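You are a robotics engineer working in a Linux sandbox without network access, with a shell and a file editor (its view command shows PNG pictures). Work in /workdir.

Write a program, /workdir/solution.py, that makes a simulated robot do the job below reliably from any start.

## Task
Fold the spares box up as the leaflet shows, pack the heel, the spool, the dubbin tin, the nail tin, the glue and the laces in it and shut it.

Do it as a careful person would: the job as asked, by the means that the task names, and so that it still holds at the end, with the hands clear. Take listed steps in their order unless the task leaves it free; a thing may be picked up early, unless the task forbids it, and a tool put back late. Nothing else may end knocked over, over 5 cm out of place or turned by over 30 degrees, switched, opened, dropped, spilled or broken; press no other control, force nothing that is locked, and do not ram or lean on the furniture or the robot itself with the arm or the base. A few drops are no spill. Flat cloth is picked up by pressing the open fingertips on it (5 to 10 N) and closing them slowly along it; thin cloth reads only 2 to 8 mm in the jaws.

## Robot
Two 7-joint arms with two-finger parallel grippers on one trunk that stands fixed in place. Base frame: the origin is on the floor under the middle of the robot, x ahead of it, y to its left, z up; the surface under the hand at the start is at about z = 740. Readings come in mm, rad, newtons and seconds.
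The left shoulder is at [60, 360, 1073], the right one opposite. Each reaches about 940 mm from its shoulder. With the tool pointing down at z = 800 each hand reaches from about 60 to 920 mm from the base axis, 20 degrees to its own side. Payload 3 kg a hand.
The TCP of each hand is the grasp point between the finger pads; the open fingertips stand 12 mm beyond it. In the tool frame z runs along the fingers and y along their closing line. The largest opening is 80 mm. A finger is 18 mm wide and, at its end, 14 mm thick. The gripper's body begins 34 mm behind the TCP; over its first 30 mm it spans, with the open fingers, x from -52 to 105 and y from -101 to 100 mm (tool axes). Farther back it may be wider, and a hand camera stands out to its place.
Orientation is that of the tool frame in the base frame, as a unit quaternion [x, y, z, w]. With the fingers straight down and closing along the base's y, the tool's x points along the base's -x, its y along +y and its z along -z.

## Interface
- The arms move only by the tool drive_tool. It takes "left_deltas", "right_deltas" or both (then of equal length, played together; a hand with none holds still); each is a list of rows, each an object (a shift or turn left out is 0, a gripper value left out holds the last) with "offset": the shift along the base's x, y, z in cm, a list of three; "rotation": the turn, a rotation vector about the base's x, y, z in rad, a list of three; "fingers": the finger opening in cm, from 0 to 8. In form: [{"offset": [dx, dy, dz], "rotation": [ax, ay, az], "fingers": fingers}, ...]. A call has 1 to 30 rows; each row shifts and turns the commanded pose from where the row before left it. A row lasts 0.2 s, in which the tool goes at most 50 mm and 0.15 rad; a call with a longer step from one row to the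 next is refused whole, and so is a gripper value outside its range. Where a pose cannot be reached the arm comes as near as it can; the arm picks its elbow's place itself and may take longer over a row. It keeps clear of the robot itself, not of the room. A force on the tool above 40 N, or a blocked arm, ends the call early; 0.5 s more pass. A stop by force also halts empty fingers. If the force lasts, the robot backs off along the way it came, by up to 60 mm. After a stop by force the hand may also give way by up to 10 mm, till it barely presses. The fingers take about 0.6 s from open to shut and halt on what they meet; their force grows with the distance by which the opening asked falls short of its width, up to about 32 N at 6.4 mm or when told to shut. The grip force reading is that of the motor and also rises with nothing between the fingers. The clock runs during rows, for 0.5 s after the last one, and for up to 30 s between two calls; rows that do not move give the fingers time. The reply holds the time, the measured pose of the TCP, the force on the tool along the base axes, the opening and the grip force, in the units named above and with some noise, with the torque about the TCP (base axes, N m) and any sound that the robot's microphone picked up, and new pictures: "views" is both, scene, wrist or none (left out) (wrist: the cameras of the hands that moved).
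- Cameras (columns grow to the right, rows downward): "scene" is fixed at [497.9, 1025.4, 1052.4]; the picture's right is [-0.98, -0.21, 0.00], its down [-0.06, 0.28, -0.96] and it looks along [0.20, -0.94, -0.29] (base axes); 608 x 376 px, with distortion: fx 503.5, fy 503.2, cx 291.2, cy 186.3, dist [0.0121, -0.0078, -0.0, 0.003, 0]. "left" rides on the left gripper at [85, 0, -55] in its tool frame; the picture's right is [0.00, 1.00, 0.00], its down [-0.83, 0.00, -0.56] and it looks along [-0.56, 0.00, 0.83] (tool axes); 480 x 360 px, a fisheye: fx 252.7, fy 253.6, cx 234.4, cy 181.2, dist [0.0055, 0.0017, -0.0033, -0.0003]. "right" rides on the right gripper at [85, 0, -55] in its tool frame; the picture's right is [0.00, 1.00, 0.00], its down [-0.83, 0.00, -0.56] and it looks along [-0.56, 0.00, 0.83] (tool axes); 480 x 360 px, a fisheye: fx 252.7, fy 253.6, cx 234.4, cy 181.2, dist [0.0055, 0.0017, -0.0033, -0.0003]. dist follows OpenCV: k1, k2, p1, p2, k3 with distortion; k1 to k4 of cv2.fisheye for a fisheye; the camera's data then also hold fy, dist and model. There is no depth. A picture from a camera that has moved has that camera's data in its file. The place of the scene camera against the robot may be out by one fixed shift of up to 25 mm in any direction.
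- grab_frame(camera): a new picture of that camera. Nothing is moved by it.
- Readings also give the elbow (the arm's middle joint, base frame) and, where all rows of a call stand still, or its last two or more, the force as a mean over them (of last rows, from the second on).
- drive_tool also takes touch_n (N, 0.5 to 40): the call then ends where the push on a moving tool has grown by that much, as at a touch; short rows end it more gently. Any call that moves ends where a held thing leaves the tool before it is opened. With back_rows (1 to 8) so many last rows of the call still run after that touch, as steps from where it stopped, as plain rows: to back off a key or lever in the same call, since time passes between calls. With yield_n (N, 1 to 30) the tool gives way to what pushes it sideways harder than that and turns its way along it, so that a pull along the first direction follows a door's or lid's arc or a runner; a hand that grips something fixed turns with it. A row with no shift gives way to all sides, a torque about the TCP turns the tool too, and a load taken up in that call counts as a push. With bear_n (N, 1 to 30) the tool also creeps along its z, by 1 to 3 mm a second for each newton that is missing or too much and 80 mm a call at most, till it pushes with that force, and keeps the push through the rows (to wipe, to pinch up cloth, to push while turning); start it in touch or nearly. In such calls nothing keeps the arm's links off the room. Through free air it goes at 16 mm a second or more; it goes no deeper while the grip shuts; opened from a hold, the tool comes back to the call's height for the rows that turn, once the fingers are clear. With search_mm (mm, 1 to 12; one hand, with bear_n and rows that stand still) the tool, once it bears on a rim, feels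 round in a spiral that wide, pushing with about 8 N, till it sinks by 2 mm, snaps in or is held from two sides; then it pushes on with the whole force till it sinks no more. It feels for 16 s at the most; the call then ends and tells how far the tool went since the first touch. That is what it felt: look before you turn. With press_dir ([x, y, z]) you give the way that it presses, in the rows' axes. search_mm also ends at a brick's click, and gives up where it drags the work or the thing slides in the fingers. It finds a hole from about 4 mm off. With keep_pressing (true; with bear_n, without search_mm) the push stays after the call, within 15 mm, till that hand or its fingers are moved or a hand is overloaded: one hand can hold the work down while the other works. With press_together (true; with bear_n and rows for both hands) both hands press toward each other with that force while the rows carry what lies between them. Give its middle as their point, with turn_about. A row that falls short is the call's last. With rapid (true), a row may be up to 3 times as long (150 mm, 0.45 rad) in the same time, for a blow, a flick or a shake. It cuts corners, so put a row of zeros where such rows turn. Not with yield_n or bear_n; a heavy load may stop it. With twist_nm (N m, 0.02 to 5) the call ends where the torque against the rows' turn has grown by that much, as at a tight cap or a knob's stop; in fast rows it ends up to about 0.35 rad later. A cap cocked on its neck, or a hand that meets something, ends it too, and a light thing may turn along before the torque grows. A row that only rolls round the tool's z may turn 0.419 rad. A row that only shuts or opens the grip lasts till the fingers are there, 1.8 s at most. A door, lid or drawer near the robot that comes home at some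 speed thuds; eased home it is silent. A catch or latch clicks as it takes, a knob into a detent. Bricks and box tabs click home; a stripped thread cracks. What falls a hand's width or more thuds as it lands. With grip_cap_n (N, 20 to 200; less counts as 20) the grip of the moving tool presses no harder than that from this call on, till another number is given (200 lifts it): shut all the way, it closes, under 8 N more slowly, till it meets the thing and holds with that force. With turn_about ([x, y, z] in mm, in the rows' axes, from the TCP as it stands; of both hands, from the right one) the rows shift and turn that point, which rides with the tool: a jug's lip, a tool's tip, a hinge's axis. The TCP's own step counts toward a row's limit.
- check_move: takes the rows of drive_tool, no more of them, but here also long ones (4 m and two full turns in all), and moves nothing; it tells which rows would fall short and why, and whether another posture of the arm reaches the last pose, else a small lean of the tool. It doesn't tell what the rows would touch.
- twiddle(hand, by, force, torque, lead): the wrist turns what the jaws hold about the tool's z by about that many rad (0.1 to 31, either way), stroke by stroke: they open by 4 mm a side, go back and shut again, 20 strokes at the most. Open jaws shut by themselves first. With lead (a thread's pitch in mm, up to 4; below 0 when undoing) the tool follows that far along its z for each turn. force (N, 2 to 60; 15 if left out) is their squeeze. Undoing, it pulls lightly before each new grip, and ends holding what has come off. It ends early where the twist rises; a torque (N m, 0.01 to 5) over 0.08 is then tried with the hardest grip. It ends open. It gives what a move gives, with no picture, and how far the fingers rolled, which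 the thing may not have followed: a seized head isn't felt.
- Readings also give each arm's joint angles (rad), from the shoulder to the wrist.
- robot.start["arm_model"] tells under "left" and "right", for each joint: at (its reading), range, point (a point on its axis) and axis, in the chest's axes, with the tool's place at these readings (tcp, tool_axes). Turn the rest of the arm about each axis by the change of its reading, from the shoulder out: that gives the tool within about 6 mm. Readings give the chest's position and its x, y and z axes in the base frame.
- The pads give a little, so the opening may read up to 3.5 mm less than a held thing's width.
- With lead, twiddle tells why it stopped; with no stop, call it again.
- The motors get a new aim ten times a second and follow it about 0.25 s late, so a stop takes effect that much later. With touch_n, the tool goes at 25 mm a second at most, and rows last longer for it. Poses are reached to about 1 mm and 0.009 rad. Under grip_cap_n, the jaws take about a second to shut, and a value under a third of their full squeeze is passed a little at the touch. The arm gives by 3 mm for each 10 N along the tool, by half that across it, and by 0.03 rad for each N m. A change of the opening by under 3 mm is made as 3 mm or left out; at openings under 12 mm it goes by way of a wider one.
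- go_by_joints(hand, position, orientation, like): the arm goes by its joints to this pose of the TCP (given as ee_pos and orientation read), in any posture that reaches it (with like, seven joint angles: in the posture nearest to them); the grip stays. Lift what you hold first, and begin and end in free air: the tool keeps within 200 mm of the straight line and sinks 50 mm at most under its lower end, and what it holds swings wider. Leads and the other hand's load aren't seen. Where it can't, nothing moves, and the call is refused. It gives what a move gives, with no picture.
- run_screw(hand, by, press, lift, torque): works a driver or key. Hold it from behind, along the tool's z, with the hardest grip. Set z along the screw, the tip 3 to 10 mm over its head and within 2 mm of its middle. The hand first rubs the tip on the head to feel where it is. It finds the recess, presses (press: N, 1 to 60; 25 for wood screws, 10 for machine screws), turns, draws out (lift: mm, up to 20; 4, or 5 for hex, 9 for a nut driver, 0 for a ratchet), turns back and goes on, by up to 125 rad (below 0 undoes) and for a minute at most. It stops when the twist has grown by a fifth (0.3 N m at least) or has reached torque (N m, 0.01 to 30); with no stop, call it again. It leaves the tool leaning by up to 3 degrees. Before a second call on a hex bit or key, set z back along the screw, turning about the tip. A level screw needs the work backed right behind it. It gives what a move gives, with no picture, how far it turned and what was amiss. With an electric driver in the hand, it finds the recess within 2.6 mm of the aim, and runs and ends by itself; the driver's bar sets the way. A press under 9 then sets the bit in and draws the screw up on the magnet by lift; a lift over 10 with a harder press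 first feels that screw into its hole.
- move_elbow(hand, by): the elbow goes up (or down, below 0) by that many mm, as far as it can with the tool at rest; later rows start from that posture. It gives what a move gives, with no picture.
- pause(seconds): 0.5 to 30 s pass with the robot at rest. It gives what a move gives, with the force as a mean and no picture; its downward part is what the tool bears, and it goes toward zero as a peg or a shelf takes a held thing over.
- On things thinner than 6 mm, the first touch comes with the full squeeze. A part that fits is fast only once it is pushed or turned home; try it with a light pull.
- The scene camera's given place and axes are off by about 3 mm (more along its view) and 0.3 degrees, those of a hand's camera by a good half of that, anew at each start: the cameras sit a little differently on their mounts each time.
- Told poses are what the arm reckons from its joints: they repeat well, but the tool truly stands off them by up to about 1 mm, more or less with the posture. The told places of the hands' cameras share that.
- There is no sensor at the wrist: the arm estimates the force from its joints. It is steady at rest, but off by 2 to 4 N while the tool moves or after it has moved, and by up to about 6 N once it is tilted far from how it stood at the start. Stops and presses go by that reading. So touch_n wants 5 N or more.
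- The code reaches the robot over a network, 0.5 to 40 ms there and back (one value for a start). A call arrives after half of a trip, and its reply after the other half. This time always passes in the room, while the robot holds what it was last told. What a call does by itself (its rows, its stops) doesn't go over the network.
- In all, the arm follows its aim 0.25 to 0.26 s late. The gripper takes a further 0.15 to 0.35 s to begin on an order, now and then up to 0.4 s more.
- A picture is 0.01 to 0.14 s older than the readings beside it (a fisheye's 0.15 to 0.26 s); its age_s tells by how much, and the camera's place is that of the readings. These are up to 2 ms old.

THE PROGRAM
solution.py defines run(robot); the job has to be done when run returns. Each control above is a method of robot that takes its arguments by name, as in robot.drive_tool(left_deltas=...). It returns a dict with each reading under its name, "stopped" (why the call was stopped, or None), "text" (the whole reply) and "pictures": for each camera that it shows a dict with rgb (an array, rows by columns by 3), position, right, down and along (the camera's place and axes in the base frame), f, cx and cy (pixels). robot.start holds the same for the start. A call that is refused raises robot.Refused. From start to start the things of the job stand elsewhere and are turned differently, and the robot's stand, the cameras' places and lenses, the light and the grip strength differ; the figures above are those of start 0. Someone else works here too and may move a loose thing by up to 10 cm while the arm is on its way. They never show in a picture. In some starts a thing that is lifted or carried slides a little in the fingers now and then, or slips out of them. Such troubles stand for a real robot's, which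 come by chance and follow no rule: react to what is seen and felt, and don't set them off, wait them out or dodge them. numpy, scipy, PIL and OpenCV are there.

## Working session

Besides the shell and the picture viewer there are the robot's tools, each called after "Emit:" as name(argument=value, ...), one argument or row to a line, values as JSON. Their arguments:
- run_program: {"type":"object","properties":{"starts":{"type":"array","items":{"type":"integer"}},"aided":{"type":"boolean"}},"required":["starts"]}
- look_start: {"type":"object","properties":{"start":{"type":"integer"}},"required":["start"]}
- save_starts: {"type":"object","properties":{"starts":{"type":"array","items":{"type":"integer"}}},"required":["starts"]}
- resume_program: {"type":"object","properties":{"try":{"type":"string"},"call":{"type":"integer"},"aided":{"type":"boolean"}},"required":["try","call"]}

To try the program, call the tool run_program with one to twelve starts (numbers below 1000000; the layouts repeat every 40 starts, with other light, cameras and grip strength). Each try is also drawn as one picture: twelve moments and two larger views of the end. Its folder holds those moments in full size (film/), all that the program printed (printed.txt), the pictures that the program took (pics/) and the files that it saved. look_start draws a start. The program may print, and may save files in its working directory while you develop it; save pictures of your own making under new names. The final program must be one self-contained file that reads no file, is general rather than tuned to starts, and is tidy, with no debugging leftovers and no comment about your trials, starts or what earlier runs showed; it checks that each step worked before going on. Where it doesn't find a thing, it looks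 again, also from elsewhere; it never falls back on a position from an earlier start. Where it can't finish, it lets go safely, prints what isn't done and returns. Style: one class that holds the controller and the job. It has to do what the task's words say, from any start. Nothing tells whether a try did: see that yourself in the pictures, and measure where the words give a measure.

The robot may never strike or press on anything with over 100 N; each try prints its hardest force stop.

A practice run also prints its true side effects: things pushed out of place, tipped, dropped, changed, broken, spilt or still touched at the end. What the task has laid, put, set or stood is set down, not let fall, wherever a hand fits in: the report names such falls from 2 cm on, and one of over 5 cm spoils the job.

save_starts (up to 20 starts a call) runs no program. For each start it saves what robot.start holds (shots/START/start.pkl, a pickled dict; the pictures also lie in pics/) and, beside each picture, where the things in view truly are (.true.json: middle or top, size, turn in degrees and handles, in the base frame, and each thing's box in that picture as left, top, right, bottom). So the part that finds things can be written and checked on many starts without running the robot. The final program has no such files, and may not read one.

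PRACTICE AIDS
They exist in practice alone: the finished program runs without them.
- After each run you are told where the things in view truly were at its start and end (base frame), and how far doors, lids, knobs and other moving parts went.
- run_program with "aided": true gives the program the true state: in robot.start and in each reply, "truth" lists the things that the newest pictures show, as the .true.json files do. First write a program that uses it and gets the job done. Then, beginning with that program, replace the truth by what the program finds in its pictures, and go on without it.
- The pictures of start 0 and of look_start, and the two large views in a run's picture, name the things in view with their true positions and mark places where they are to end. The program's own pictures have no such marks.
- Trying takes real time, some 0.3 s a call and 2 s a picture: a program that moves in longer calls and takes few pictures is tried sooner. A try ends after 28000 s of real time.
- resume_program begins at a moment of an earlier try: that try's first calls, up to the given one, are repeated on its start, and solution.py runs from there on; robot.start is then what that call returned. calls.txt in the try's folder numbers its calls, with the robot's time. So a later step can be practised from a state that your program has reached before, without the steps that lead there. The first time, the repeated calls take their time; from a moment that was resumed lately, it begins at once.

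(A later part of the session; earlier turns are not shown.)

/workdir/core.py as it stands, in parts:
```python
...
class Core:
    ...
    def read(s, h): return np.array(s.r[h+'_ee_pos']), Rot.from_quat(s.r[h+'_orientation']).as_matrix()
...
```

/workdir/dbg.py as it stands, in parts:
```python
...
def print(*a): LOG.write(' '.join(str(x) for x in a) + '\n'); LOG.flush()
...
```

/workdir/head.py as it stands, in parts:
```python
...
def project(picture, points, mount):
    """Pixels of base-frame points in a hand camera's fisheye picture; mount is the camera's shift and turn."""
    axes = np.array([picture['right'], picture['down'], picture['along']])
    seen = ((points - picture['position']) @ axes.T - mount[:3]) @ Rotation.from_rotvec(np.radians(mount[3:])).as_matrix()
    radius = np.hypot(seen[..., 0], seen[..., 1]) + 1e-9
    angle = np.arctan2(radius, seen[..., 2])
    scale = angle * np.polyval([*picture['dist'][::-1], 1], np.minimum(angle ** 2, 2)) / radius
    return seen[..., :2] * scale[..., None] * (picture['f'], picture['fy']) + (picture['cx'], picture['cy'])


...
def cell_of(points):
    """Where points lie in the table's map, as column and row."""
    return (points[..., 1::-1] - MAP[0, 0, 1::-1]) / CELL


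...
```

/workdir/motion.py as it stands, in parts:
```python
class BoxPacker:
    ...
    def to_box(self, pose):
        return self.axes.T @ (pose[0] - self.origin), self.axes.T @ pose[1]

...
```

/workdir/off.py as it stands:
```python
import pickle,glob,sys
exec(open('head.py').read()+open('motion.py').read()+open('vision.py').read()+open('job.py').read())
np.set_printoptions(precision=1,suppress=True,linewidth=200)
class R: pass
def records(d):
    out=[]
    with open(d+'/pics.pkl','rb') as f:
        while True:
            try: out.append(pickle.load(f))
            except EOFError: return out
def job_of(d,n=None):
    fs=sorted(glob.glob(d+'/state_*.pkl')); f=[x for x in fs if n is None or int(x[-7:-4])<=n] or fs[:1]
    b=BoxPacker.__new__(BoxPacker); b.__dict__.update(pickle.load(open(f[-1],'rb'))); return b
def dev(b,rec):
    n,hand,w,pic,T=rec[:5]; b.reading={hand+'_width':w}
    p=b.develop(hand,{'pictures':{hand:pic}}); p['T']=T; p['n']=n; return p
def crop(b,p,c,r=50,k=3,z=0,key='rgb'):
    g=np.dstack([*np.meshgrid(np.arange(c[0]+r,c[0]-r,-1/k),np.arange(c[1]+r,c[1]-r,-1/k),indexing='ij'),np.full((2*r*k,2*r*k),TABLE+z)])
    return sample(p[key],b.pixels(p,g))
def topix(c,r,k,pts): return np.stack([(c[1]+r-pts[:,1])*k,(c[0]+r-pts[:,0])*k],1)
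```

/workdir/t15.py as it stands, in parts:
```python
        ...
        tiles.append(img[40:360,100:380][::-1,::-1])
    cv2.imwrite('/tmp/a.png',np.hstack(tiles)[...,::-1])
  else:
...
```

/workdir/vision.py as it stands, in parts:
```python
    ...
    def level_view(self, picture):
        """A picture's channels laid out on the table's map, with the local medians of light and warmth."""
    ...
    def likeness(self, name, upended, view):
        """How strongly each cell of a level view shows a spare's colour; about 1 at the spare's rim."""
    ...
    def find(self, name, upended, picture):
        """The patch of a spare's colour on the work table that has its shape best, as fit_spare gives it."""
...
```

Emit:
run_program(
  starts=[81,85,88,93,97,99,107,114],
  aided=true,
)

```text
start 81: the program ran to its end; ended at 1166 s after 650 calls; force stops 2, the hardest at 46 N; side effects: spare laces was dropped, not set down; dubbin tin was let fall 4 cm into its place; laces was let fall 6 cm into its place; picture: runs/081_start81/film.png
truly, at the start (base frame, mm): spares box middle [683.0, 195.0, 742.0], turned 14.0 degrees; heel middle [563.0, 18.0, 751.0], turned -103.0 degrees; spares box inside top [683.0, 196.0, 743.0], turned 14.0 degrees; spool middle [683.0, -112.0, 751.0], turned -13.0 degrees; dubbin tin middle [766.0, -86.0, 748.0], turned -44.0 degrees; nail tin middle [847.0, -55.0, 748.0], turned 109.0 degrees; glue middle [577.0, -75.0, 749.0], turned -48.0 degrees; laces middle [782.0, -217.0, 749.0], turned -153.0 degrees; spares box left side middle [549.0, 161.0, 742.0], turned to -0.0 degrees (shut 90.0, open 0.0); spares box left back ear middle [522.0, 270.0, 742.0], turned to 0.0 degrees (shut 90.0, open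 0.0); spares box back wall middle [656.0, 304.0, 742.0], turned to -0.0 degrees (shut 90.0, open 0.0); spares box left front ear middle [577.0, 52.0, 741.0], turned to -0.0 degrees (shut 90.0, open 0.0); spares box left lid wing middle [505.0, 381.0, 742.0], turned to -0.0 degrees (shut 90.0, open 0.0); spares box lid middle [629.0, 409.0, 742.0], turned to 0.0 degrees (shut 90.0, open 0.0); spares box front wall middle [711.0, 85.0, 742.0], turned to -0.0 degrees (shut 90.0, open 0.0); spares box wall top middle [719.0, 56.0, 742.0], turned to -0.0 degrees (shut 90.0, open 0.0)
truly, at the end (base frame, mm): spares box middle [634.0, 2.0, 741.0], turned 0.0 degrees; glue middle [571.0, -309.0, 749.0], turned 0.0 degrees; spares box wall top middle [633.0, -82.0, 795.0], turned to 84.7 degrees (shut 90.0, open 0.0); spares box front wall middle [633.0, -85.0, 768.0], turned to 89.5 degrees (shut 90.0, open 0.0); spares box inner wall middle [633.0, -78.0, 769.0], turned to 94.5 degrees (shut 90.0, open 0.0); spares box lid middle [634.0, 9.0, 793.0], turned to 93.6 degrees (shut 90.0, open 0.0); spares box left side middle [522.0, 2.0, 768.0], turned to 89.5 degrees (shut 90.0, open 0.0); spares box right side middle [745.0, 1.0, 768.0], turned to 89.5 degrees (shut 90.0, open 0.0); spares box back wall middle [634.0, 90.0, 768.0], turned to 87.7 degrees (shut 90.0, open 0.0); suede eraser middle [662.0, -532.0, 757.0], turned -90.0 degrees; cream jar middle [572.0, -547.0, 763.0], turned -90.0 degrees
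truly, parts that move: spares box left side turns from 90 (shut) to 0 (open) degrees: -0 at the start, -1.3 to 91.4 on the way, 89.5 at the end; spares box left back ear turns from 90 (shut) to 0 (open) degrees: 0 at the start, 0 to 165.3 on the way, 89.8 at the end; spares box back wall turns from 90 (shut) to 0 (open) degrees: -0 at the start, -0.6 to 90.6 on the way, 87.7 at the end; spares box left front ear turns from 90 (shut) to 0 (open) degrees: -0 at the start, -0 to 165.8 on the way, 89.6 at the end; spares box left lid wing turns from 90 (shut) to 0 (open) degrees: -0 at the start, -0 to 164.7 on the way, 94.5 at the end; spares box lid turns from 90 (shut) to 0 (open) degrees: 0 at the start, -1.4 to 93.6 on the way, 93.6 at the end; spares box front wall turns from 90 (shut) to 0 (open) degrees: -0 at the start, -0 to 90.5 on the way, 89.5 at the end; spares box wall top turns from 90 (shut) to 0 (open) degrees: -0 at the start, -0 to 98.2 on the way, 84.7 at the end

start 85: the program ran to its end; ended at 1081 s after 618 calls; force stops 0; side effects: none; picture: runs/081_start85/film.png
truly, at the start (base frame, mm): spares box middle [629.0, 131.0, 741.0], turned -20.0 degrees; heel middle [504.0, -136.0, 748.0], turned 27.0 degrees; spares box inside top [630.0, 133.0, 743.0], turned -20.0 degrees; spool middle [809.0, -86.0, 751.0], turned -170.0 degrees; dubbin tin middle [524.0, -282.0, 748.0], turned -63.0 degrees; nail tin middle [715.0, -109.0, 748.0], turned 167.0 degrees; glue middle [871.0, -220.0, 749.0], turned -4.0 degrees; laces middle [688.0, -221.0, 749.0], turned -129.0 degrees; spares box left side middle [500.0, 178.0, 741.0], turned to 0.0 degrees (shut 90.0, open 0.0); spares box left back ear middle [538.0,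 284.0, 741.0], turned to 0.0 degrees (shut 90.0, open 0.0); spares box back wall middle [668.0, 238.0, 741.0], turned to -0.0 degrees (shut 90.0, open 0.0); spares box left front ear middle [461.0, 73.0, 741.0], turned to -0.0 degrees (shut 90.0, open 0.0); spares box front wall middle [591.0, 25.0, 741.0], turned to -0.0 degrees (shut 90.0, open 0.0); spares box left lid wing middle [586.0, 386.0, 741.0], turned to 0.0 degrees (shut 90.0, open 0.0); spares box lid middle [705.0, 339.0, 741.0], turned to 0.0 degrees (shut 90.0, open 0.0); spares box wall top middle [581.0, -3.0, 741.0], turned to -0.0 degrees (shut 90.0, open 0.0)
truly, at the end (base frame, mm): spares box wall top middle [582.0, -82.0, 795.0], turned to 84.9 degrees (shut 90.0, open 0.0); spares box front wall middle [582.0, -85.0, 768.0], turned to 89.5 degrees (shut 90.0, open 0.0); spares box inner wall middle [582.0, -78.0, 769.0], turned to 94.3 degrees (shut 90.0, open 0.0); spares box lid middle [582.0, 9.0, 792.0], turned to 94.2 degrees (shut 90.0, open 0.0); spares box right side middle [694.0, 2.0, 768.0], turned to 89.6 degrees (shut 90.0, open 0.0); spares box left side middle [471.0, 2.0, 768.0], turned to 89.6 degrees (shut 90.0, open 0.0); spares box back wall middle [583.0, 90.0, 768.0], turned to 87.8 degrees (shut 90.0, open 0.0); suede eraser middle [612.0, -532.0, 757.0], turned -90.0 degrees; cream jar middle [522.0, -547.0, 763.0], turned -90.0 degrees
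truly, parts that move: spares box left side turns from 90 (shut) to 0 (open) degrees: 0 at the start, -0.9 to 92 on the way, 89.6 at the end; spares box left back ear turns from 90 (shut) to 0 (open) degrees: 0 at the start, 0 to 165.9 on the way, 89.8 at the end; spares box back wall turns from 90 (shut) to 0 (open) degrees: -0 at the start, -0.9 to 90.6 on the way, 87.8 at the end; spares box left front ear turns from 90 (shut) to 0 (open) degrees: -0 at the start, -0.1 to 165.8 on the way, 89.6 at the end; spares box front wall turns from 90 (shut) to 0 (open) degrees: -0 at the start, -0 to 90.5 on the way, 89.5 at the end; spares box left lid wing turns from 90 (shut) to 0 (open) degrees: 0 at the start, 0 to 162.1 on the way, 93 at the end; spares box lid turns from 90 (shut) to 0 (open) degrees: 0 at the start, -1.4 to 94.2 on the way, 94.2 at the end; spares box wall top turns from 90 (shut) to 0 (open) degrees: -0 at the start, -0 to 98.5 on the way, 84.9 at the end

start 88: the program ran to its end; ended at 963 s after 537 calls; force stops 0; side effects: none; picture: runs/081_start88/film.png
truly, at the start (base frame, mm): spares box middle [594.0, 320.0, 741.0], turned 35.0 degrees; heel middle [606.0, -110.0, 748.0], turned 5.0 degrees; spares box inside top [593.0, 321.0, 743.0], turned 35.0 degrees; spool middle [607.0, -15.0, 751.0], turned 124.0 degrees; dubbin tin middle [521.0, -42.0, 748.0], turned -141.0 degrees; nail tin middle [779.0, -181.0, 748.0], turned 178.0 degrees; glue middle [454.0, 68.0, 749.0], turned 12.0 degrees; laces middle [573.0, 60.0, 749.0], turned -156.0 degrees; spares box left back ear middle [417.0, 332.0, 741.0], turned to 0.0 degrees (shut 90.0, open 0.0); spares box left side middle [482.0, 240.0, 741.0],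 turned to 0.0 degrees (shut 90.0, open 0.0); suede eraser middle [562.0, -432.0, 757.0], turned -90.0 degrees; cream jar middle [472.0, -447.0, 763.0], turned -90.0 degrees; spares box back wall middle [529.0, 412.0, 741.0], turned to -0.0 degrees (shut 90.0, open 0.0); spares box left lid wing middle [361.0, 430.0, 741.0], turned to 0.0 degrees (shut 90.0, open 0.0); spares box left front ear middle [547.0, 148.0, 741.0], turned to -0.0 degrees (shut 90.0, open 0.0); spares box lid middle [467.0, 501.0, 741.0], turned to -0.0 degrees (shut 90.0, open 0.0)
truly, at the end (base frame, mm): spares box wall top middle [547.0, -81.0, 795.0], turned to 85.6 degrees (shut 90.0, open 0.0); spares box front wall middle [547.0, -84.0, 768.0], turned to 89.5 degrees (shut 90.0, open 0.0); spares box inner wall middle [547.0, -77.0, 769.0], turned to 93.6 degrees (shut 90.0, open 0.0); spares box lid middle [548.0, 10.0, 792.0], turned to 94.2 degrees (shut 90.0, open 0.0); spares box right side middle [659.0, 2.0, 768.0], turned to 89.6 degrees (shut 90.0, open 0.0); spares box left side middle [436.0, 3.0, 768.0], turned to 89.6 degrees (shut 90.0, open 0.0); suede eraser middle [562.0, -432.0, 757.0], turned -90.0 degrees; spares box back wall middle [548.0, 91.0, 768.0], turned to 87.8 degrees (shut 90.0, open 0.0); cream jar middle [472.0, -447.0, 763.0], turned -90.0 degrees; leaflet middle [904.0, 329.0, 873.0], turned -91.0 degrees; welt brush middle [472.0, -552.0, 759.0], turned -90.0 degrees
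truly, parts that move: spares box left back ear turns from 90 (shut) to 0 (open) degrees: 0 at the start, 0 to 166.6 on the way, 89.8 at the end; spares box left side turns from 90 (shut) to 0 (open) degrees: 0 at the start, -0.1 to 91.7 on the way, 89.6 at the end; spares box back wall turns from 90 (shut) to 0 (open) degrees: -0 at the start, -1.4 to 90.6 on the way, 87.8 at the end; spares box left lid wing turns from 90 (shut) to 0 (open) degrees: 0 at the start, 0 to 163 on the way, 93.3 at the end; spares box left front ear turns from 90 (shut) to 0 (open) degrees: -0 at the start, -0 to 165.6 on the way, 89.6 at the end; spares box lid turns from 90 (shut) to 0 (open) degrees: -0 at the start, -1.5 to 94.2 on the way, 94.2 at the end; spares box right back ear turns from 90 (shut) to 0 (open) degrees: 0 at the start, 0 to 167.6 on the way, 93.8 at the end; spares box right side turns from 90 (shut) to 0 (open) degrees: 0 at the start, -0.2 to 92 on the way, 89.6 at the end

start 93: the program ran to its end; ended at 941 s after 530 calls; force stops 0; side effects: spare laces was dropped, not set down; laces was let fall 5 cm into its place; picture: runs/081_start93/film.png
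truly, at the start (base frame, mm): spares box middle [622.0, 129.0, 741.0], turned -13.0 degrees; heel middle [799.0, -104.0, 748.0], turned -129.0 degrees; spares box inside top [622.0, 130.0, 743.0], turned -13.0 degrees; spool middle [820.0, -190.0, 751.0], turned -41.0 degrees; dubbin tin middle [732.0, -271.0, 748.0], turned 178.0 degrees; nail tin middle [523.0, -144.0, 748.0], turned -137.0 degrees; glue middle [687.0, -142.0, 749.0], turned 83.0 degrees; laces middle [553.0, -284.0, 749.0], turned 106.0 degrees; spares box back wall middle [647.0, 239.0, 741.0], turned to -0.0 degrees (shut 90.0, open 0.0); spares box lid middle [670.0, 345.0, 741.0], turned to 0.0 degrees (shut 90.0, open 0.0); spares box right back ear middle [781.0, 208.0, 741.0], turned to 0.0 degrees (shut 90.0, open 0.0); spares box left back ear middle [512.0, 269.0, 741.0], turned to 0.0 degrees (shut 90.0, open 0.0); spares box right side middle [757.0, 98.0, 741.0], turned to 0.0 degrees (shut 90.0, open 0.0); spares box left side middle [487.0, 159.0, 741.0], turned to 0.0 degrees (shut 90.0, open 0.0); spares box right lid wing middle [796.0, 320.0, 741.0], turned to 0.0 degrees (shut 90.0, open 0.0); spares box left lid wing middle [546.0, 376.0, 741.0], turned to 0.0 degrees (shut 90.0, open 0.0)
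truly, at the end (base frame, mm): spares box wall top middle [563.0, -82.0, 795.0], turned to 85.6 degrees (shut 90.0, open 0.0); spares box front wall middle [563.0, -85.0, 768.0], turned to 89.5 degrees (shut 90.0, open 0.0); spares box inner wall middle [563.0, -78.0, 769.0], turned to 93.7 degrees (shut 90.0, open 0.0); spares box lid middle [563.0, 9.0, 793.0], turned to 93.6 degrees (shut 90.0, open 0.0); spares box left lid wing middle [457.0, 6.0, 772.0], turned to 94.7 degrees (shut 90.0, open 0.0); spares box right side middle [675.0, 2.0, 768.0], turned to 89.5 degrees (shut 90.0, open 0.0); spares box left side middle [451.0, 2.0, 768.0], turned to 89.5 degrees (shut 90.0, open 0.0); spares box back wall middle [563.0, 89.0, 768.0], turned to 87.7 degrees (shut 90.0, open 0.0); suede eraser middle [562.0, -582.0, 757.0], turned -90.0 degrees
truly, parts that move: spares box back wall turns from 90 (shut) to 0 (open) degrees: -0 at the start, -0.1 to 90.6 on the way, 87.7 at the end; spares box lid turns from 90 (shut) to 0 (open) degrees: 0 at the start, -1.5 to 93.6 on the way, 93.6 at the end; spares box right back ear turns from 90 (shut) to 0 (open) degrees: 0 at the start, 0 to 166.2 on the way, 95 at the end; spares box left back ear turns from 90 (shut) to 0 (open) degrees: 0 at the start, 0 to 165.3 on the way, 89.7 at the end; spares box right side turns from 90 (shut) to 0 (open) degrees: 0 at the start, -0.2 to 92 on the way, 89.5 at the end; spares box left side turns from 90 (shut) to 0 (open) degrees: 0 at the start, -0.1 to 92 on the way, 89.5 at the end; spares box right lid wing turns from 90 (shut) to 0 (open) degrees: 0 at the start, -0.1 to 164.9 on the way, 94.6 at the end; spares box left lid wing turns from 90 (shut) to 0 (open) degrees: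 0 at the start, 0 to 165 on the way, 94.7 at the end

start 97: the program ran to its end; ended at 1422 s after 808 calls; force stops 0; side effects: dubbin tin was let fall 5 cm into its place; laces was let fall 4 cm into its place; picture: runs/081_start97/film.png
truly, at the start (base frame, mm): spares box middle [630.0, 200.0, 741.0], turned -3.0 degrees; heel middle [695.0, -118.0, 748.0], turned 10.0 degrees; spares box inside top [630.0, 201.0, 743.0], turned -3.0 degrees; spool middle [705.0, -187.0, 751.0], turned 15.0 degrees; dubbin tin middle [558.0, -51.0, 748.0], turned -46.0 degrees; nail tin middle [813.0, 12.0, 748.0], turned 22.0 degrees; glue middle [899.0, -162.0, 749.0], turned 156.0 degrees; laces middle [597.0, -151.0, 749.0], turned -117.0 degrees; spares box left side middle [492.0, 208.0, 741.0], turned to 0.0 degrees (shut 90.0, open 0.0); spares box left front ear middle [485.0, 96.0, 741.0], turned to -0.0 degrees (shut 90.0, open 0.0); spares box front wall middle [623.0, 87.0, 741.0], turned to -0.0 degrees (shut 90.0, open 0.0); spares box wall top middle [621.0, 57.0, 741.0], turned to -0.0 degrees (shut 90.0, open 0.0); spares box inner wall middle [620.0, 27.0, 741.0], turned to -0.0 degrees (shut 90.0, open 0.0); spares box left back ear middle [499.0, 320.0, 741.0], turned to 0.0 degrees (shut 90.0, open 0.0); spares box back wall middle [637.0, 313.0, 741.0], turned to -0.0 degrees (shut 90.0, open 0.0); spares box right side middle [768.0, 191.0, 741.0], turned to 0.0 degrees (shut 90.0, open 0.0)
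truly, at the end (base frame, mm): spares box wall top middle [636.0, -72.0, 795.0], turned to 85.3 degrees (shut 90.0, open 0.0); spares box lid flap middle [636.0, -63.0, 796.0], turned to 91.9 degrees (shut 90.0, open 0.0); spares box front wall middle [636.0, -75.0, 768.0], turned to 89.5 degrees (shut 90.0, open 0.0); spares box lid middle [636.0, 20.0, 806.0], turned to 84.8 degrees (shut 90.0, open 0.0); spares box left lid wing middle [530.0, 15.0, 786.0], turned to 92.6 degrees (shut 90.0, open 0.0); spares box left side middle [524.0, 13.0, 768.0], turned to 88.9 degrees (shut 90.0, open 0.0); spares box back wall middle [637.0, 100.0, 768.0], turned to 87.0 degrees (shut 90.0, open 0.0); spares box right side middle [748.0, 11.0, 768.0], turned to 88.9 degrees (shut 90.0, open 0.0); suede eraser middle [662.0, -532.0, 757.0], turned -90.0 degrees; cream jar middle [572.0, -547.0, 763.0], turned -90.0 degrees
truly, parts that move: spares box left side turns from 90 (shut) to 0 (open) degrees: 0 at the start, -1.3 to 91.5 on the way, 88.9 at the end; spares box left front ear turns from 90 (shut) to 0 (open) degrees: -0 at the start, -0 to 164 on the way, 89.6 at the end; spares box front wall turns from 90 (shut) to 0 (open) degrees: -0 at the start, -0 to 90.5 on the way, 89.5 at the end; spares box wall top turns from 90 (shut) to 0 (open) degrees: -0 at the start, -0 to 98.1 on the way, 85.3 at the end; spares box inner wall turns from 90 (shut) to 0 (open) degrees: -0 at the start, -0 to 110 on the way, 93.9 at the end; spares box left back ear turns from 90 (shut) to 0 (open) degrees: 0 at the start, 0 to 165.4 on the way, 89.4 at the end; spares box back wall turns from 90 (shut) to 0 (open) degrees: -0 at the start, -0.7 to 90.6 on the way, 87 at the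 end; spares box right side turns from 90 (shut) to 0 (open) degrees: 0 at the start, -0.1 to 92 on the way, 88.9 at the end

start 99: the program ran to its end; ended at 1079 s after 595 calls; force stops 3, the hardest at 40 N; side effects: spare laces was dropped, not set down; heel was let fall 4 cm into its place; laces was let fall 5 cm into its place; picture: runs/081_start99/film.png
truly, at the start (base frame, mm): spares box middle [543.0, 214.0, 741.0], turned 27.0 degrees; heel middle [710.0, -126.0, 748.0], turned 18.0 degrees; spares box inside top [543.0, 215.0, 743.0], turned 27.0 degrees; spool middle [746.0, -213.0, 751.0], turned 24.0 degrees; dubbin tin middle [587.0, -53.0, 748.0], turned -105.0 degrees; nail tin middle [412.0, -131.0, 748.0], turned 113.0 degrees; glue middle [845.0, -114.0, 749.0], turned -99.0 degrees; laces middle [526.0, -195.0, 749.0], turned 128.0 degrees; spares box right side middle [667.0, 276.0, 741.0], turned to 0.0 degrees (shut 90.0, open 0.0); spares box front wall middle [595.0, 113.0, 741.0], turned to -0.0 degrees (shut 90.0, open 0.0); spares box back wall middle [492.0, 315.0, 741.0], turned to -0.0 degrees (shut 90.0, open 0.0); spares box right front ear middle [717.0, 176.0, 741.0], turned to -0.0 degrees (shut 90.0, open 0.0); spares box wall top middle [608.0, 86.0, 741.0], turned to -0.0 degrees (shut 90.0, open 0.0); spares box right back ear middle [616.0, 377.0, 741.0], turned to 0.0 degrees (shut 90.0, open 0.0); spares box inner wall middle [621.0, 60.0, 741.0], turned to -0.0 degrees (shut 90.0, open 0.0); spares box left side middle [420.0, 151.0, 741.0], turned to 0.0 degrees (shut 90.0, open 0.0)
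truly, at the end (base frame, mm): spares box middle [567.0, 33.0, 741.0], turned 1.0 degrees; glue middle [523.0, -118.0, 749.0], turned -180.0 degrees; spares box wall top middle [569.0, -51.0, 795.0], turned to 86.8 degrees (shut 90.0, open 0.0); spares box lid flap middle [569.0, -42.0, 788.0], turned to 90.9 degrees (shut 90.0, open 0.0); spares box front wall middle [569.0, -54.0, 768.0], turned to 89.5 degrees (shut 90.0, open 0.0); spares box lid middle [567.0, 40.0, 802.0], turned to 87.3 degrees (shut 90.0, open 0.0); spares box left lid wing middle [461.0, 33.0, 782.0], turned to 92.4 degrees (shut 90.0, open 0.0); spares box left side middle [455.0, 30.0, 768.0], turned to 89.0 degrees (shut 90.0, open 0.0); spares box right side middle [679.0, 35.0, 768.0], turned to 89.0 degrees (shut 90.0, open 0.0); spares box back wall middle [565.0, 120.0, 768.0], turned to 87.2 degrees (shut 90.0, open 0.0); leaflet middle [901.0, 197.0, 873.0], turned -82.0 degrees; suede eraser middle [512.0, -532.0, 757.0], turned -90.0 degrees
truly, parts that move: spares box right side turns from 90 (shut) to 0 (open) degrees: 0 at the start, -0.2 to 92 on the way, 89 at the end; spares box front wall turns from 90 (shut) to 0 (open) degrees: -0 at the start, -0 to 90.5 on the way, 89.5 at the end; spares box back wall turns from 90 (shut) to 0 (open) degrees: -0 at the start, -0.7 to 90.6 on the way, 87.2 at the end; spares box right front ear turns from 90 (shut) to 0 (open) degrees: -0 at the start, -0 to 166.6 on the way, 89.6 at the end; spares box wall top turns from 90 (shut) to 0 (open) degrees: -0 at the start, -0 to 98.1 on the way, 86.8 at the end; spares box right back ear turns from 90 (shut) to 0 (open) degrees: 0 at the start, 0 to 165.5 on the way, 89.4 at the end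; spares box inner wall turns from 90 (shut) to 0 (open) degrees: -0 at the start, -0 to 108.5 on the way, 92.4 at the end; spares box left side turns from 90 (shut) to 0 (open) degrees: 0 at the start, -0.3 to 92 on the way, 89 at the end

start 107: the program ran to its end; ended at 983 s after 529 calls; force stops 0; side effects: none; picture: runs/081_start107/film.png
truly, at the start (base frame, mm): spares box middle [529.0, 229.0, 742.0], turned -5.0 degrees; heel middle [652.0, -299.0, 748.0], turned 159.0 degrees; spares box inside top [529.0, 230.0, 743.0], turned -5.0 degrees; spool middle [466.0, -178.0, 751.0], turned 87.0 degrees; dubbin tin middle [641.0, -100.0, 748.0], turned 37.0 degrees; nail tin middle [497.0, -58.0, 748.0], turned -31.0 degrees; glue middle [443.0, -266.0, 749.0], turned -7.0 degrees; laces middle [849.0, -151.0, 749.0], turned 102.0 degrees; spares box right back ear middle [676.0, 329.0, 742.0], turned to -0.0 degrees (shut 90.0, open 0.0); spares box right side middle [667.0, 217.0, 742.0], turned to -0.0 degrees (shut 90.0, open 0.0); leaflet middle [860.0, 220.0, 873.0], turned -83.0 degrees; spares box back wall middle [539.0, 342.0, 742.0], turned to -0.1 degrees (shut 90.0, open 0.0); spares box right lid wing middle [675.0, 442.0, 742.0], turned to 0.0 degrees (shut 90.0, open 0.0); spares box lid middle [548.0, 449.0, 742.0], turned to 0.1 degrees (shut 90.0, open 0.0); spares box right front ear middle [658.0, 105.0, 742.0], turned to 0.0 degrees (shut 90.0, open 0.0); spares box front wall middle [520.0, 116.0, 742.0], turned to 0.0 degrees (shut 90.0, open 0.0)
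truly, at the end (base frame, mm): spares box wall top middle [486.0, -82.0, 795.0], turned to 85.0 degrees (shut 90.0, open 0.0); spares box front wall middle [486.0, -85.0, 768.0], turned to 89.5 degrees (shut 90.0, open 0.0); spares box inner wall middle [486.0, -78.0, 769.0], turned to 94.2 degrees (shut 90.0, open 0.0); spares box lid middle [486.0, 9.0, 792.0], turned to 93.9 degrees (shut 90.0, open 0.0); spares box right side middle [598.0, 1.0, 768.0], turned to 89.5 degrees (shut 90.0, open 0.0); spares box left side middle [375.0, 2.0, 768.0], turned to 89.5 degrees (shut 90.0, open 0.0); spares box back wall middle [487.0, 89.0, 768.0], turned to 87.7 degrees (shut 90.0, open 0.0); leaflet middle [860.0, 220.0, 873.0], turned -83.0 degrees; suede eraser middle [512.0, -582.0, 757.0], turned -90.0 degrees
truly, parts that move: spares box right back ear turns from 90 (shut) to 0 (open) degrees: -0 at the start, -0 to 165.1 on the way, 89.7 at the end; spares box right side turns from 90 (shut) to 0 (open) degrees: -0 at the start, -0.2 to 92 on the way, 89.5 at the end; spares box back wall turns from 90 (shut) to 0 (open) degrees: -0.1 at the start, -0.6 to 90.6 on the way, 87.7 at the end; spares box right lid wing turns from 90 (shut) to 0 (open) degrees: 0 at the start, 0 to 165.1 on the way, 94.7 at the end; spares box lid turns from 90 (shut) to 0 (open) degrees: 0.1 at the start, -1.5 to 93.9 on the way, 93.9 at the end; spares box right front ear turns from 90 (shut) to 0 (open) degrees: 0 at the start, 0 to 167.2 on the way, 89.6 at the end; spares box front wall turns from 90 (shut) to 0 (open) degrees: 0 at the start, 0 to 90.5 on the way, 89.5 at the end; spares box left back ear turns from 90 (shut) to 0 (open) degrees: -0 at the start, -0 to 164.1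 on the way, 89.7 at the end

start 114: the program ran to its end; ended at 1015 s after 547 calls; force stops 0; side effects: spare glue was dropped, not set down; dubbin tin was let fall 4 cm into its place; glue was let fall 6 cm into its place; picture: runs/081_start114/film.png
truly, at the start (base frame, mm): spares box middle [494.0, 253.0, 741.0], turned 28.0 degrees; heel middle [468.0, -144.0, 748.0], turned 152.0 degrees; spares box inside top [494.0, 254.0, 743.0], turned 28.0 degrees; spool middle [606.0, 24.0, 751.0], turned 141.0 degrees; dubbin tin middle [572.0, -80.0, 748.0], turned 116.0 degrees; nail tin middle [701.0, -231.0, 748.0], turned -155.0 degrees; glue middle [409.0, -20.0, 749.0], turned 103.0 degrees; laces middle [745.0, -75.0, 749.0], turned 80.0 degrees; spares box front wall middle [548.0, 153.0, 741.0], turned to -0.0 degrees (shut 90.0, open 0.0); spares box right side middle [617.0, 318.0, 741.0], turned to 0.0 degrees (shut 90.0, open 0.0); spares box right front ear middle [669.0, 218.0, 741.0], turned to -0.0 degrees (shut 90.0, open 0.0); spares box wall top middle [562.0, 126.0, 741.0], turned to -0.0 degrees (shut 90.0, open 0.0); spares box inner wall middle [575.0, 101.0, 741.0], turned to -0.0 degrees (shut 90.0, open 0.0); spares box back wall middle [441.0, 353.0, 741.0], turned to -0.0 degrees (shut 90.0, open 0.0); spares box right back ear middle [564.0, 417.0, 741.0], turned to 0.0 degrees (shut 90.0, open 0.0); spares box left side middle [372.0, 188.0, 741.0], turned to 0.0 degrees (shut 90.0, open 0.0)
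truly, at the end (base frame, mm): spares box wall top middle [491.0, -82.0, 795.0], turned to 85.1 degrees (shut 90.0, open 0.0); spares box front wall middle [491.0, -86.0, 768.0], turned to 89.5 degrees (shut 90.0, open 0.0); spares box inner wall middle [491.0, -78.0, 769.0], turned to 94.1 degrees (shut 90.0, open 0.0); spares box lid middle [491.0, 8.0, 792.0], turned to 94.2 degrees (shut 90.0, open 0.0); spares box left side middle [380.0, 1.0, 768.0], turned to 89.6 degrees (shut 90.0, open 0.0); spares box right side middle [603.0, 1.0, 768.0], turned to 89.6 degrees (shut 90.0, open 0.0); spares box back wall middle [491.0, 89.0, 768.0], turned to 87.8 degrees (shut 90.0, open 0.0); suede eraser middle [462.0, -482.0, 757.0], turned -90.0 degrees; cream jar middle [372.0, -497.0, 763.0], turned -90.0 degrees; leaflet middle [850.0, 235.0, 873.0], turned -89.0 degrees
truly, parts that move: spares box front wall turns from 90 (shut) to 0 (open) degrees: -0 at the start, -0 to 90.5 on the way, 89.5 at the end; spares box right side turns from 90 (shut) to 0 (open) degrees: 0 at the start, -0.1 to 92 on the way, 89.6 at the end; spares box right front ear turns from 90 (shut) to 0 (open) degrees: -0 at the start, -0 to 165.7 on the way, 89.6 at the end; spares box wall top turns from 90 (shut) to 0 (open) degrees: -0 at the start, -0 to 98.3 on the way, 85.1 at the end; spares box inner wall turns from 90 (shut) to 0 (open) degrees: -0 at the start, -0 to 112 on the way, 94.1 at the end; spares box back wall turns from 90 (shut) to 0 (open) degrees: -0 at the start, -0.5 to 90.6 on the way, 87.8 at the end; spares box right back ear turns from 90 (shut) to 0 (open) degrees: 0 at the start, 0 to 166 on the way, 92.7 at the end; spares box left side turns from 90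 (shut) to 0 (open) degrees: 0 at the start, -0.2 to 92 on the way, 89.6 at the end
```

```bash
cd /workdir; r=$(ls runs | tail -1 | cut -c1-3); echo $r; grep "^DROP\|^GAVE\|^END\|Stopped\|Traceback" runs/${r}_*/log.txt | cut -c14-150
```

```text
081
t107/log.txt:DROP 307 heel at -18 -92 -> [ -20.1 -148.1    8. ] -91.0 
t107/log.txt:DROP 339 spool at 48 -103 -> [  45.9 -204.6   11. ] 85.0 
t107/log.txt:DROP 372 dubbin tin at -44 -96 -> [ -44.4 -170.9    8. ] -38.0 
t107/log.txt:DROP 444 glue at -44 -97 -> [ -43.1 -115.2    9. ] 2.0 
t107/log.txt:DROP 484 laces at 44 -96 -> [ 351.1 -358.1    9. ] -180.0 UNSEEN
t107/log.txt:END 983s cpu 15s
t114/log.txt:DROP 351 heel at -18 -92 -> [ -15.9 -148.7    8. ] -132.0 
t114/log.txt:DROP 382 spool at 48 -102 -> [  50.3 -145.3   11. ] -142.0 
t114/log.txt:DROP 411 dubbin tin at -44 -62 -> [-37.6  -8.9  11. ] -118.0 
t114/log.txt:DROP 441 nail tin at 44 -91 -> [  42.7 -247.9    8. ] -154.0 
t114/log.txt:DROP 474 glue at -44 -70 -> [-43.6 -56.6  12. ] -175.0 
t114/log.txt:DROP 501 laces at 44 -87 -> [254.9 -74.5   9. ] 80.0 UNSEEN
t114/log.txt:END 1015s cpu 15s
t81/log.txt:DROP 369 heel at -18 -86 -> [ -26.2 -147.9    8. ] 71.0 
t81/log.txt:DROP 411 spool at 48 -95 -> [  45.2 -213.4   11. ] -31.0 
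t81/log.txt:DROP 444 dubbin tin at -44 -76 -> [-45.5 -51.5  27. ] 4.0 
t81/log.txt:GAVE UP 494 the dubbin tin can't be found
t81/log.txt:DROP 505 nail tin at 44 -59 -> [ 44.  -46.8  11. ] 163.0 
t81/log.txt:DROP 532 glue at -44 -101 -> [ -48.9 -110.3   15. ] -11.0 
t81/log.txt:GAVE UP 589 stopped in row 15 (right hand): the force on the tool passed its limit at 42 N (the readings are from after the s
t81/log.txt:DROP 605 laces at 44 -75 -> [ 43.4 -44.1  12. ] 180.0 
t81/log.txt:END 1166s cpu 20s
t85/log.txt:DROP 316 heel at -18 -68 -> [-13.6  -7.5  11. ] -99.0 
t85/log.txt:DROP 356 spool at 48 -86 -> [  36.9 -230.6   11. ] 159.0 
t85/log.txt:DROP 389 dubbin tin at -44 -105 -> [ -44.4 -160.     8. ] 64.0 
t85/log.txt:DROP 418 nail tin at 44 -103 -> [  40.5 -245.6    8. ] 166.0 
t85/log.txt:DROP 462 glue at -44 -89 -> [-44. -40.  12.] 0.0 
t85/log.txt:DROP 491 laces at 44 -91 -> [ 42.9 -83.8  65. ] 179.0 
t85/log.txt:GAVE UP 591 the laces can't be found
t85/log.txt:END 1081s cpu 20s
t88/log.txt:DROP 328 heel at -18 -81 -> [-15.2 -31.8  11. ] -94.0 
t88/log.txt:DROP 357 spool at 48 -97 -> [  50.2 -220.2   11. ] 136.0 
t88/log.txt:DROP 390 dubbin tin at -44 -63 -> [-43.2 -16.2  11. ] 139.0 
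t88/log.txt:DROP 419 nail tin at 44 -101 -> [  44.  -212.2    8. ] -178.0 
t88/log.txt:DROP 452 glue at -44 -104 -> [ -37.2 -130.4    9. ] -11.0 
t88/log.txt:DROP 492 laces at 44 -91 -> [ -95.6 -155.7    9. ] -149.0 UNSEEN
t88/log.txt:END 963s cpu 15s
t93/log.txt:DROP 278 heel at -18 -84 -> [-18.8 -32.1  11. ] 89.0 
t93/log.txt:DROP 307 spool at 48 -89 -> [  48.4 -170.1   11. ] 42.0 
t93/log.txt:DROP 338 dubbin tin at -44 -79 -> [-43.9 -38.1  11. ] -176.0 
t93/log.txt:DROP 367 nail tin at 44 -94 -> [  45.9 -243.7    8. ] -132.0 
t93/log.txt:DROP 400 glue at -44 -100 -> [ -46.2 -110.5    9. ] 0.0 
t93/log.txt:DROP 429 laces at 44 -74 -> [ 43.7 -62.3  18. ] 180.0 
t93/log.txt:GAVE UP 503 the laces can't be found
t93/log.txt:END 941s cpu 16s
t97/log.txt:DROP 386 heel at -18 -87 -> [-23.2 -29.1  11. ] -173.0 
t97/log.txt:DROP 426 spool at 48 -96 -> [  48.6 -260.3   11. ] -23.0 
t97/log.txt:DROP 461 dubbin tin at -44 -72 -> [-43.2 -54.2  26. ] -12.0 
t97/log.txt:GAVE UP 511 the dubbin tin can't be found
t97/log.txt:DROP 522 nail tin at 44 -88 -> [  43.8 -213.8    8. ] 116.0 
t97/log.txt:DROP 566 glue at -44 -79 -> [-43.2 -71.7  60. ] 179.0 
t97/log.txt:GAVE UP 659 the glue can't be found
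t97/log.txt:DROP 670 laces at 44 -81 -> [ 43.8 -45.7  12. ] 180.0 
t97/log.txt:Stopped: couldn't shut the lid. Not done: shut the box.
t97/log.txt:END 1422s cpu 27s
t99/log.txt:DROP 305 heel at -18 -76 -> [-17.7 -62.1  29. ] -97.0 
t99/log.txt:GAVE UP 355 the heel can't be found
t99/log.txt:DROP 366 spool at 48 -59 -> [ 49.1 -47.2  14. ] 30.0 
t99/log.txt:DROP 393 dubbin tin at -44 -69 -> [-87.  -32.4  11. ] -157.0 
t99/log.txt:DROP 422 nail tin at 44 -99 -> [ 44.7 -93.6   8. ] 110.0 
t99/log.txt:DROP 473 glue at -44 -89 -> [ -46.1 -144.4    9. ] -179.0 
t99/log.txt:GAVE UP 517 stopped in row 10 (right hand): the force on the tool passed its limit at 40 N (the readings are from after the s
t99/log.txt:DROP 533 laces at 44 -77 -> [ 44.5 -62.1  18. ] -179.0 
t99/log.txt:GAVE UP 560 a finger landed on something beside the laces
t99/log.txt:END 1078s cpu 18s
```

```bash
cd /workdir && for s in 81 114; do echo == $s; awk '/^DROP/{f=1} f' runs/081_start$s/log.txt | grep -v " box " | cut -c1-130 | sed -n '1,200p' | awk '/^DROP/{p=($3~/dubbin|glue|laces/)} p' | head -70; done
```

```text
== 81
DROP 444 dubbin tin at -44 -76 -> [-45.5 -51.5  27. ] 4.0 
  withdraw 444 RuntimeError('the dubbin tin slipped out')
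  449 spot dubbin tin 0.44 ^0.33 NONE [587.0, -50.0, 767.0] z27 
  451 spot dubbin tin 0.31 ^0.31 NONE [587.0, -50.0, 767.0] z27 
  453 spot dubbin tin 0.52 ^0.51 NONE [587.0, -50.0, 767.0] z27 
  455 spot dubbin tin 0.30 ^0.28 NONE [587.0, -50.0, 767.0] z27 
  457 spot dubbin tin 0.50 ^0.33 NONE [587.0, -50.0, 767.0] z27 
  459 spot dubbin tin 0.53 ^0.31 NONE [587.0, -50.0, 767.0] z27 
  461 spot dubbin tin 0.67 ^0.67 NONE [587.0, -50.0, 767.0] z27 
  463 spot dubbin tin 1.00 ^1.00 NONE [587.0, -50.0, 767.0] z27 
  withdraw 463 RuntimeError("the dubbin tin can't be found")
  468 spot dubbin tin 0.54 ^0.53 NONE [587.0, -50.0, 767.0] z27 
  470 spot dubbin tin 0.35 ^0.35 NONE [587.0, -50.0, 767.0] z27 
  472 spot dubbin tin 0.46 ^0.27 NONE [587.0, -50.0, 767.0] z27 
  474 spot dubbin tin 0.52 ^0.30 NONE [587.0, -50.0, 767.0] z27 
  476 spot dubbin tin 0.66 ^0.64 NONE [587.0, -50.0, 767.0] z27 
  478 spot dubbin tin 1.00 ^1.00 NONE [587.0, -50.0, 767.0] z27 
  withdraw 478 RuntimeError("the dubbin tin can't be found")
  483 spot dubbin tin 0.54 ^0.52 NONE [587.0, -50.0, 767.0] z27 
  485 spot dubbin tin 0.29 ^0.28 NONE [587.0, -50.0, 767.0] z27 
  487 spot dubbin tin 0.51 ^0.33 NONE [587.0, -50.0, 767.0] z27 
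  489 spot dubbin tin 0.52 ^0.31 NONE [587.0, -50.0, 767.0] z27 
  492 spot dubbin tin 0.69 ^0.68 NONE [587.0, -50.0, 767.0] z27 
  494 spot dubbin tin 1.00 ^1.00 NONE [587.0, -50.0, 767.0] z27 
GAVE UP 494 the dubbin tin can't be found
  withdraw 494 RuntimeError("the dubbin tin can't be found")
  496 spot nail tin 0.05 [ 830.6 -264.2] err [-0.4 -0.2] -43  
DROP 532 glue at -44 -101 -> [ -48.9 -110.3   15. ] -11.0 
  withdraw 532 RuntimeError('the glue slipped out')
  537 spot glue 0.33 ^0.05 [ 584.9 -109.1] err [ 0.9 -0.1] 2 z15 UP
  539 spot glue 0.12 ^0.04 [ 584.6 -107.9] err [0.6 1.1] 0 z15 UP
  550 spot glue 0.08 ^0.09 [ 572.  -300.8] err [-0.   1.2] 0 z9 
  552 spot glue 0.08 ^0.09 [ 571.9 -303.2] err [-0.1 -1.2] 0 z9 
  STOP call 558 set_down stopped in row 2 (right hand): the force on the tool passed its limit at 46 N (the readings are from afte
  withdraw 558 RuntimeError('the glue landed on something')
  568 spot glue 0.08 ^0.11 [ 571.9 -303.3] err [-0.1 -1.3] 0 z9 
  withdraw 574 RuntimeError('the glue landed on something')
  584 spot glue 0.03 ^0.11 [ 570.8 -306.9] err [-1.2  0.1] 0 z9 
  STOP call 589 pack stopped in row 15 (right hand): the force on the tool passed its limit at 42 N (the readings are from after t
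GAVE UP 589 stopped in row 15 (right hand): the force on the tool passed its limit at 42 N (the readings are from after the stop);
  withdraw 589 RuntimeError('stopped in row 15 (right hand): the force on the tool passed its limit at 42 N (the readings are
  596 spot laces 0.03 [ 780.9 -217.5] err [-1.1 -0.5] -1  
DROP 605 laces at 44 -75 -> [ 43.4 -44.1  12. ] 180.0 
  withdraw 605 RuntimeError('the laces slipped out')
  610 spot laces 0.08 ^0.14 [676.8 -41.5] err [-0.2  1.5] 0 z12 
  612 spot laces 0.06 ^0.22 [676.9 -43.1] err [-0.1 -0.1] 0 z12 
  623 spot laces 0.08 [676.1 -45.2] err [0.1 1.8] 1  
STEP shut the lid 626
END 1166s cpu 20s
== 114
DROP 411 dubbin tin at -44 -62 -> [-37.6  -8.9  11. ] -118.0 
  withdraw 411 RuntimeError('the dubbin tin slipped out')
  417 spot dubbin tin 0.12 ^0.16 [452.3  -9.7] err [-0.7  0.3] 35 z11 
  419 spot dubbin tin 0.12 ^0.15 [452.8 -10.7] err [-0.2 -0.7] 28 z11 
  430 spot dubbin tin 0.11 [446.8  -2.6] err [-0.2  1.4] -32  
  432 spot nail tin 0.05 [ 700.8 -231.7] err [-0.2 -0.7] 3  
DROP 474 glue at -44 -70 -> [-43.6 -56.6  12. ] -175.0 
  withdraw 474 RuntimeError('the glue slipped out')
  479 spot glue 0.05 ^0.24 [447.1 -56.2] err [0.1 0.8] -1 z12 
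  490 spot glue 0.04 [445.1 -50.4] err [-0.9 -0.4] -1  
  492 spot laces 0.03 [744.5 -75.7] err [-0.5 -0.7] -1  
DROP 501 laces at 44 -87 -> [254.9 -74.5   9. ] 80.0 UNSEEN
  withdraw 501 RuntimeError('the laces slipped out')
  506 spot laces 0.11 ^0.11 [ 531.6 -131.3] err [-213.4  -56.3] 4 z9 
  508 spot laces 0.04 ^0.13 [ 531.4 -131.1] err [-213.6  -56.1] 2 z9 
  519 spot laces 0.04 [532.7 -47.3] err [-1.3  0.7] -1  
STEP shut the lid 522
END 1015s cpu 15s
```

```bash
cd /workdir && cat > t23.py <<'E'
exec(open('off.py').read())
tiles=[]
for s,name,n0 in ((81,'dubbin tin',444),(97,'dubbin tin',461),(99,'heel',305),(93,'laces',429),(99,'laces',533),(85,'laces',491)):
    d='runs/081_start%d'%s; b=job_of(d,n0+4); b.fallen={name}; row=[]
    for rec in [r for r in records(d) if r[0]>n0 and r[5]!='locate' and r[1]=='right'][:3]:
        if rec[0]<n0+4: continue
        p=dev(b,rec); t=rec[4][name]; c=np.array(t['centre']); view=b.level_view(p)
        row.append(np.clip(crop(b,p,c,60,2)*1.6,0,255).astype(np.uint8))
        j,i=cell_of(c).round().astype(int); L=b.likeness(name,True,view)[i-30:i+30,j-30:j+30][::-1,::-1]
        row.append(cv2.resize(np.dstack([L>0.7,L>1,L>1.3]).astype(np.uint8)*255,None,fx=4,fy=4,interpolation=cv2.INTER_NEAREST))
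        print(s,name,rec[0],b.to_box((p['position'],np.eye(3)))[0],b.to_box((c,np.eye(3)))[0],[np.round(b.find(name,u,p)[0],2) for u in (False,True)])
    tiles.append(np.hstack((row+[np.zeros((240,240,3),np.uint8)]*6)[:4]))
cv2.imwrite('/tmp/a.png',np.hstack([np.vstack(tiles[:3]),np.vstack(tiles[3:])])[...,::-1])
E
python3 t23.py
```

```text
81 dubbin tin 449 [-44.7 -99.8 184.2] [-45.8 -51.3  27. ] [np.float64(0.44), np.float64(0.33)]
81 dubbin tin 451 [ -44.2 -144.4  184.4] [-45.8 -51.3  27. ] [np.float64(0.31), np.float64(0.31)]
81 dubbin tin 453 [ -32.5 -336.   334.4] [-45.8 -51.3  27. ] [np.float64(0.52), np.float64(0.51)]
97 dubbin tin 466 [-42.2 -98.2 184.8] [-43.2 -54.5  26. ] [np.float64(0.48), np.float64(0.31)]
97 dubbin tin 468 [ -42.  -142.8  184.8] [-43.2 -54.5  26. ] [np.float64(0.46), np.float64(0.42)]
97 dubbin tin 470 [ -31.9 -336.2  335.6] [-43.2 -54.5  26. ] [np.float64(0.61), np.float64(0.59)]
99 heel 310 [ -16.8 -101.9  184.6] [-17.7 -61.4  29. ] [np.float64(0.5), np.float64(0.35)]
99 heel 312 [ -17.2 -147.   185. ] [-17.7 -61.4  29. ] [np.float64(0.49), np.float64(0.49)]
99 heel 314 [ -65.6 -336.3  334.7] [-17.7 -61.4  29. ] [np.float64(1.0), np.float64(1.0)]
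93 laces 434 [ 41.3 -99.8 184.6] [ 43.5 -62.1  18. ] [np.float64(0.43), np.float64(0.25)]
93 laces 436 [  41.3 -145.   184.1] [ 43.5 -62.1  18. ] [np.float64(0.63), np.float64(0.61)]
93 laces 438 [ -65.9 -337.1  334.1] [ 43.5 -62.1  18. ] [np.float64(0.17), np.float64(0.14)]
99 laces 538 [  43.1 -103.4  184.4] [ 42.9 -62.2  18. ] [np.float64(0.39), np.float64(0.19)]
99 laces 548 [  44.  -101.6  184.5] [ 42.9 -62.2  18. ] [np.float64(0.38), np.float64(0.16)]
99 laces 558 [  43.7 -104.2  184.4] [ 41.9 -62.2  18. ] [np.float64(0.37), np.float64(0.18)]
85 laces 496 [  41.3 -112.1  184.8] [ 43.1 -83.3  65. ] [np.float64(1.0), np.float64(1.0)]
85 laces 498 [  41.2 -157.2  185.1] [ 43.1 -83.3  65. ] [np.float64(1.0), np.float64(1.0)]
85 laces 501 [ -36.3 -334.7  334.2] [ 43.1 -83.3  65. ] [np.float64(0.14), np.float64(0.13)]
```

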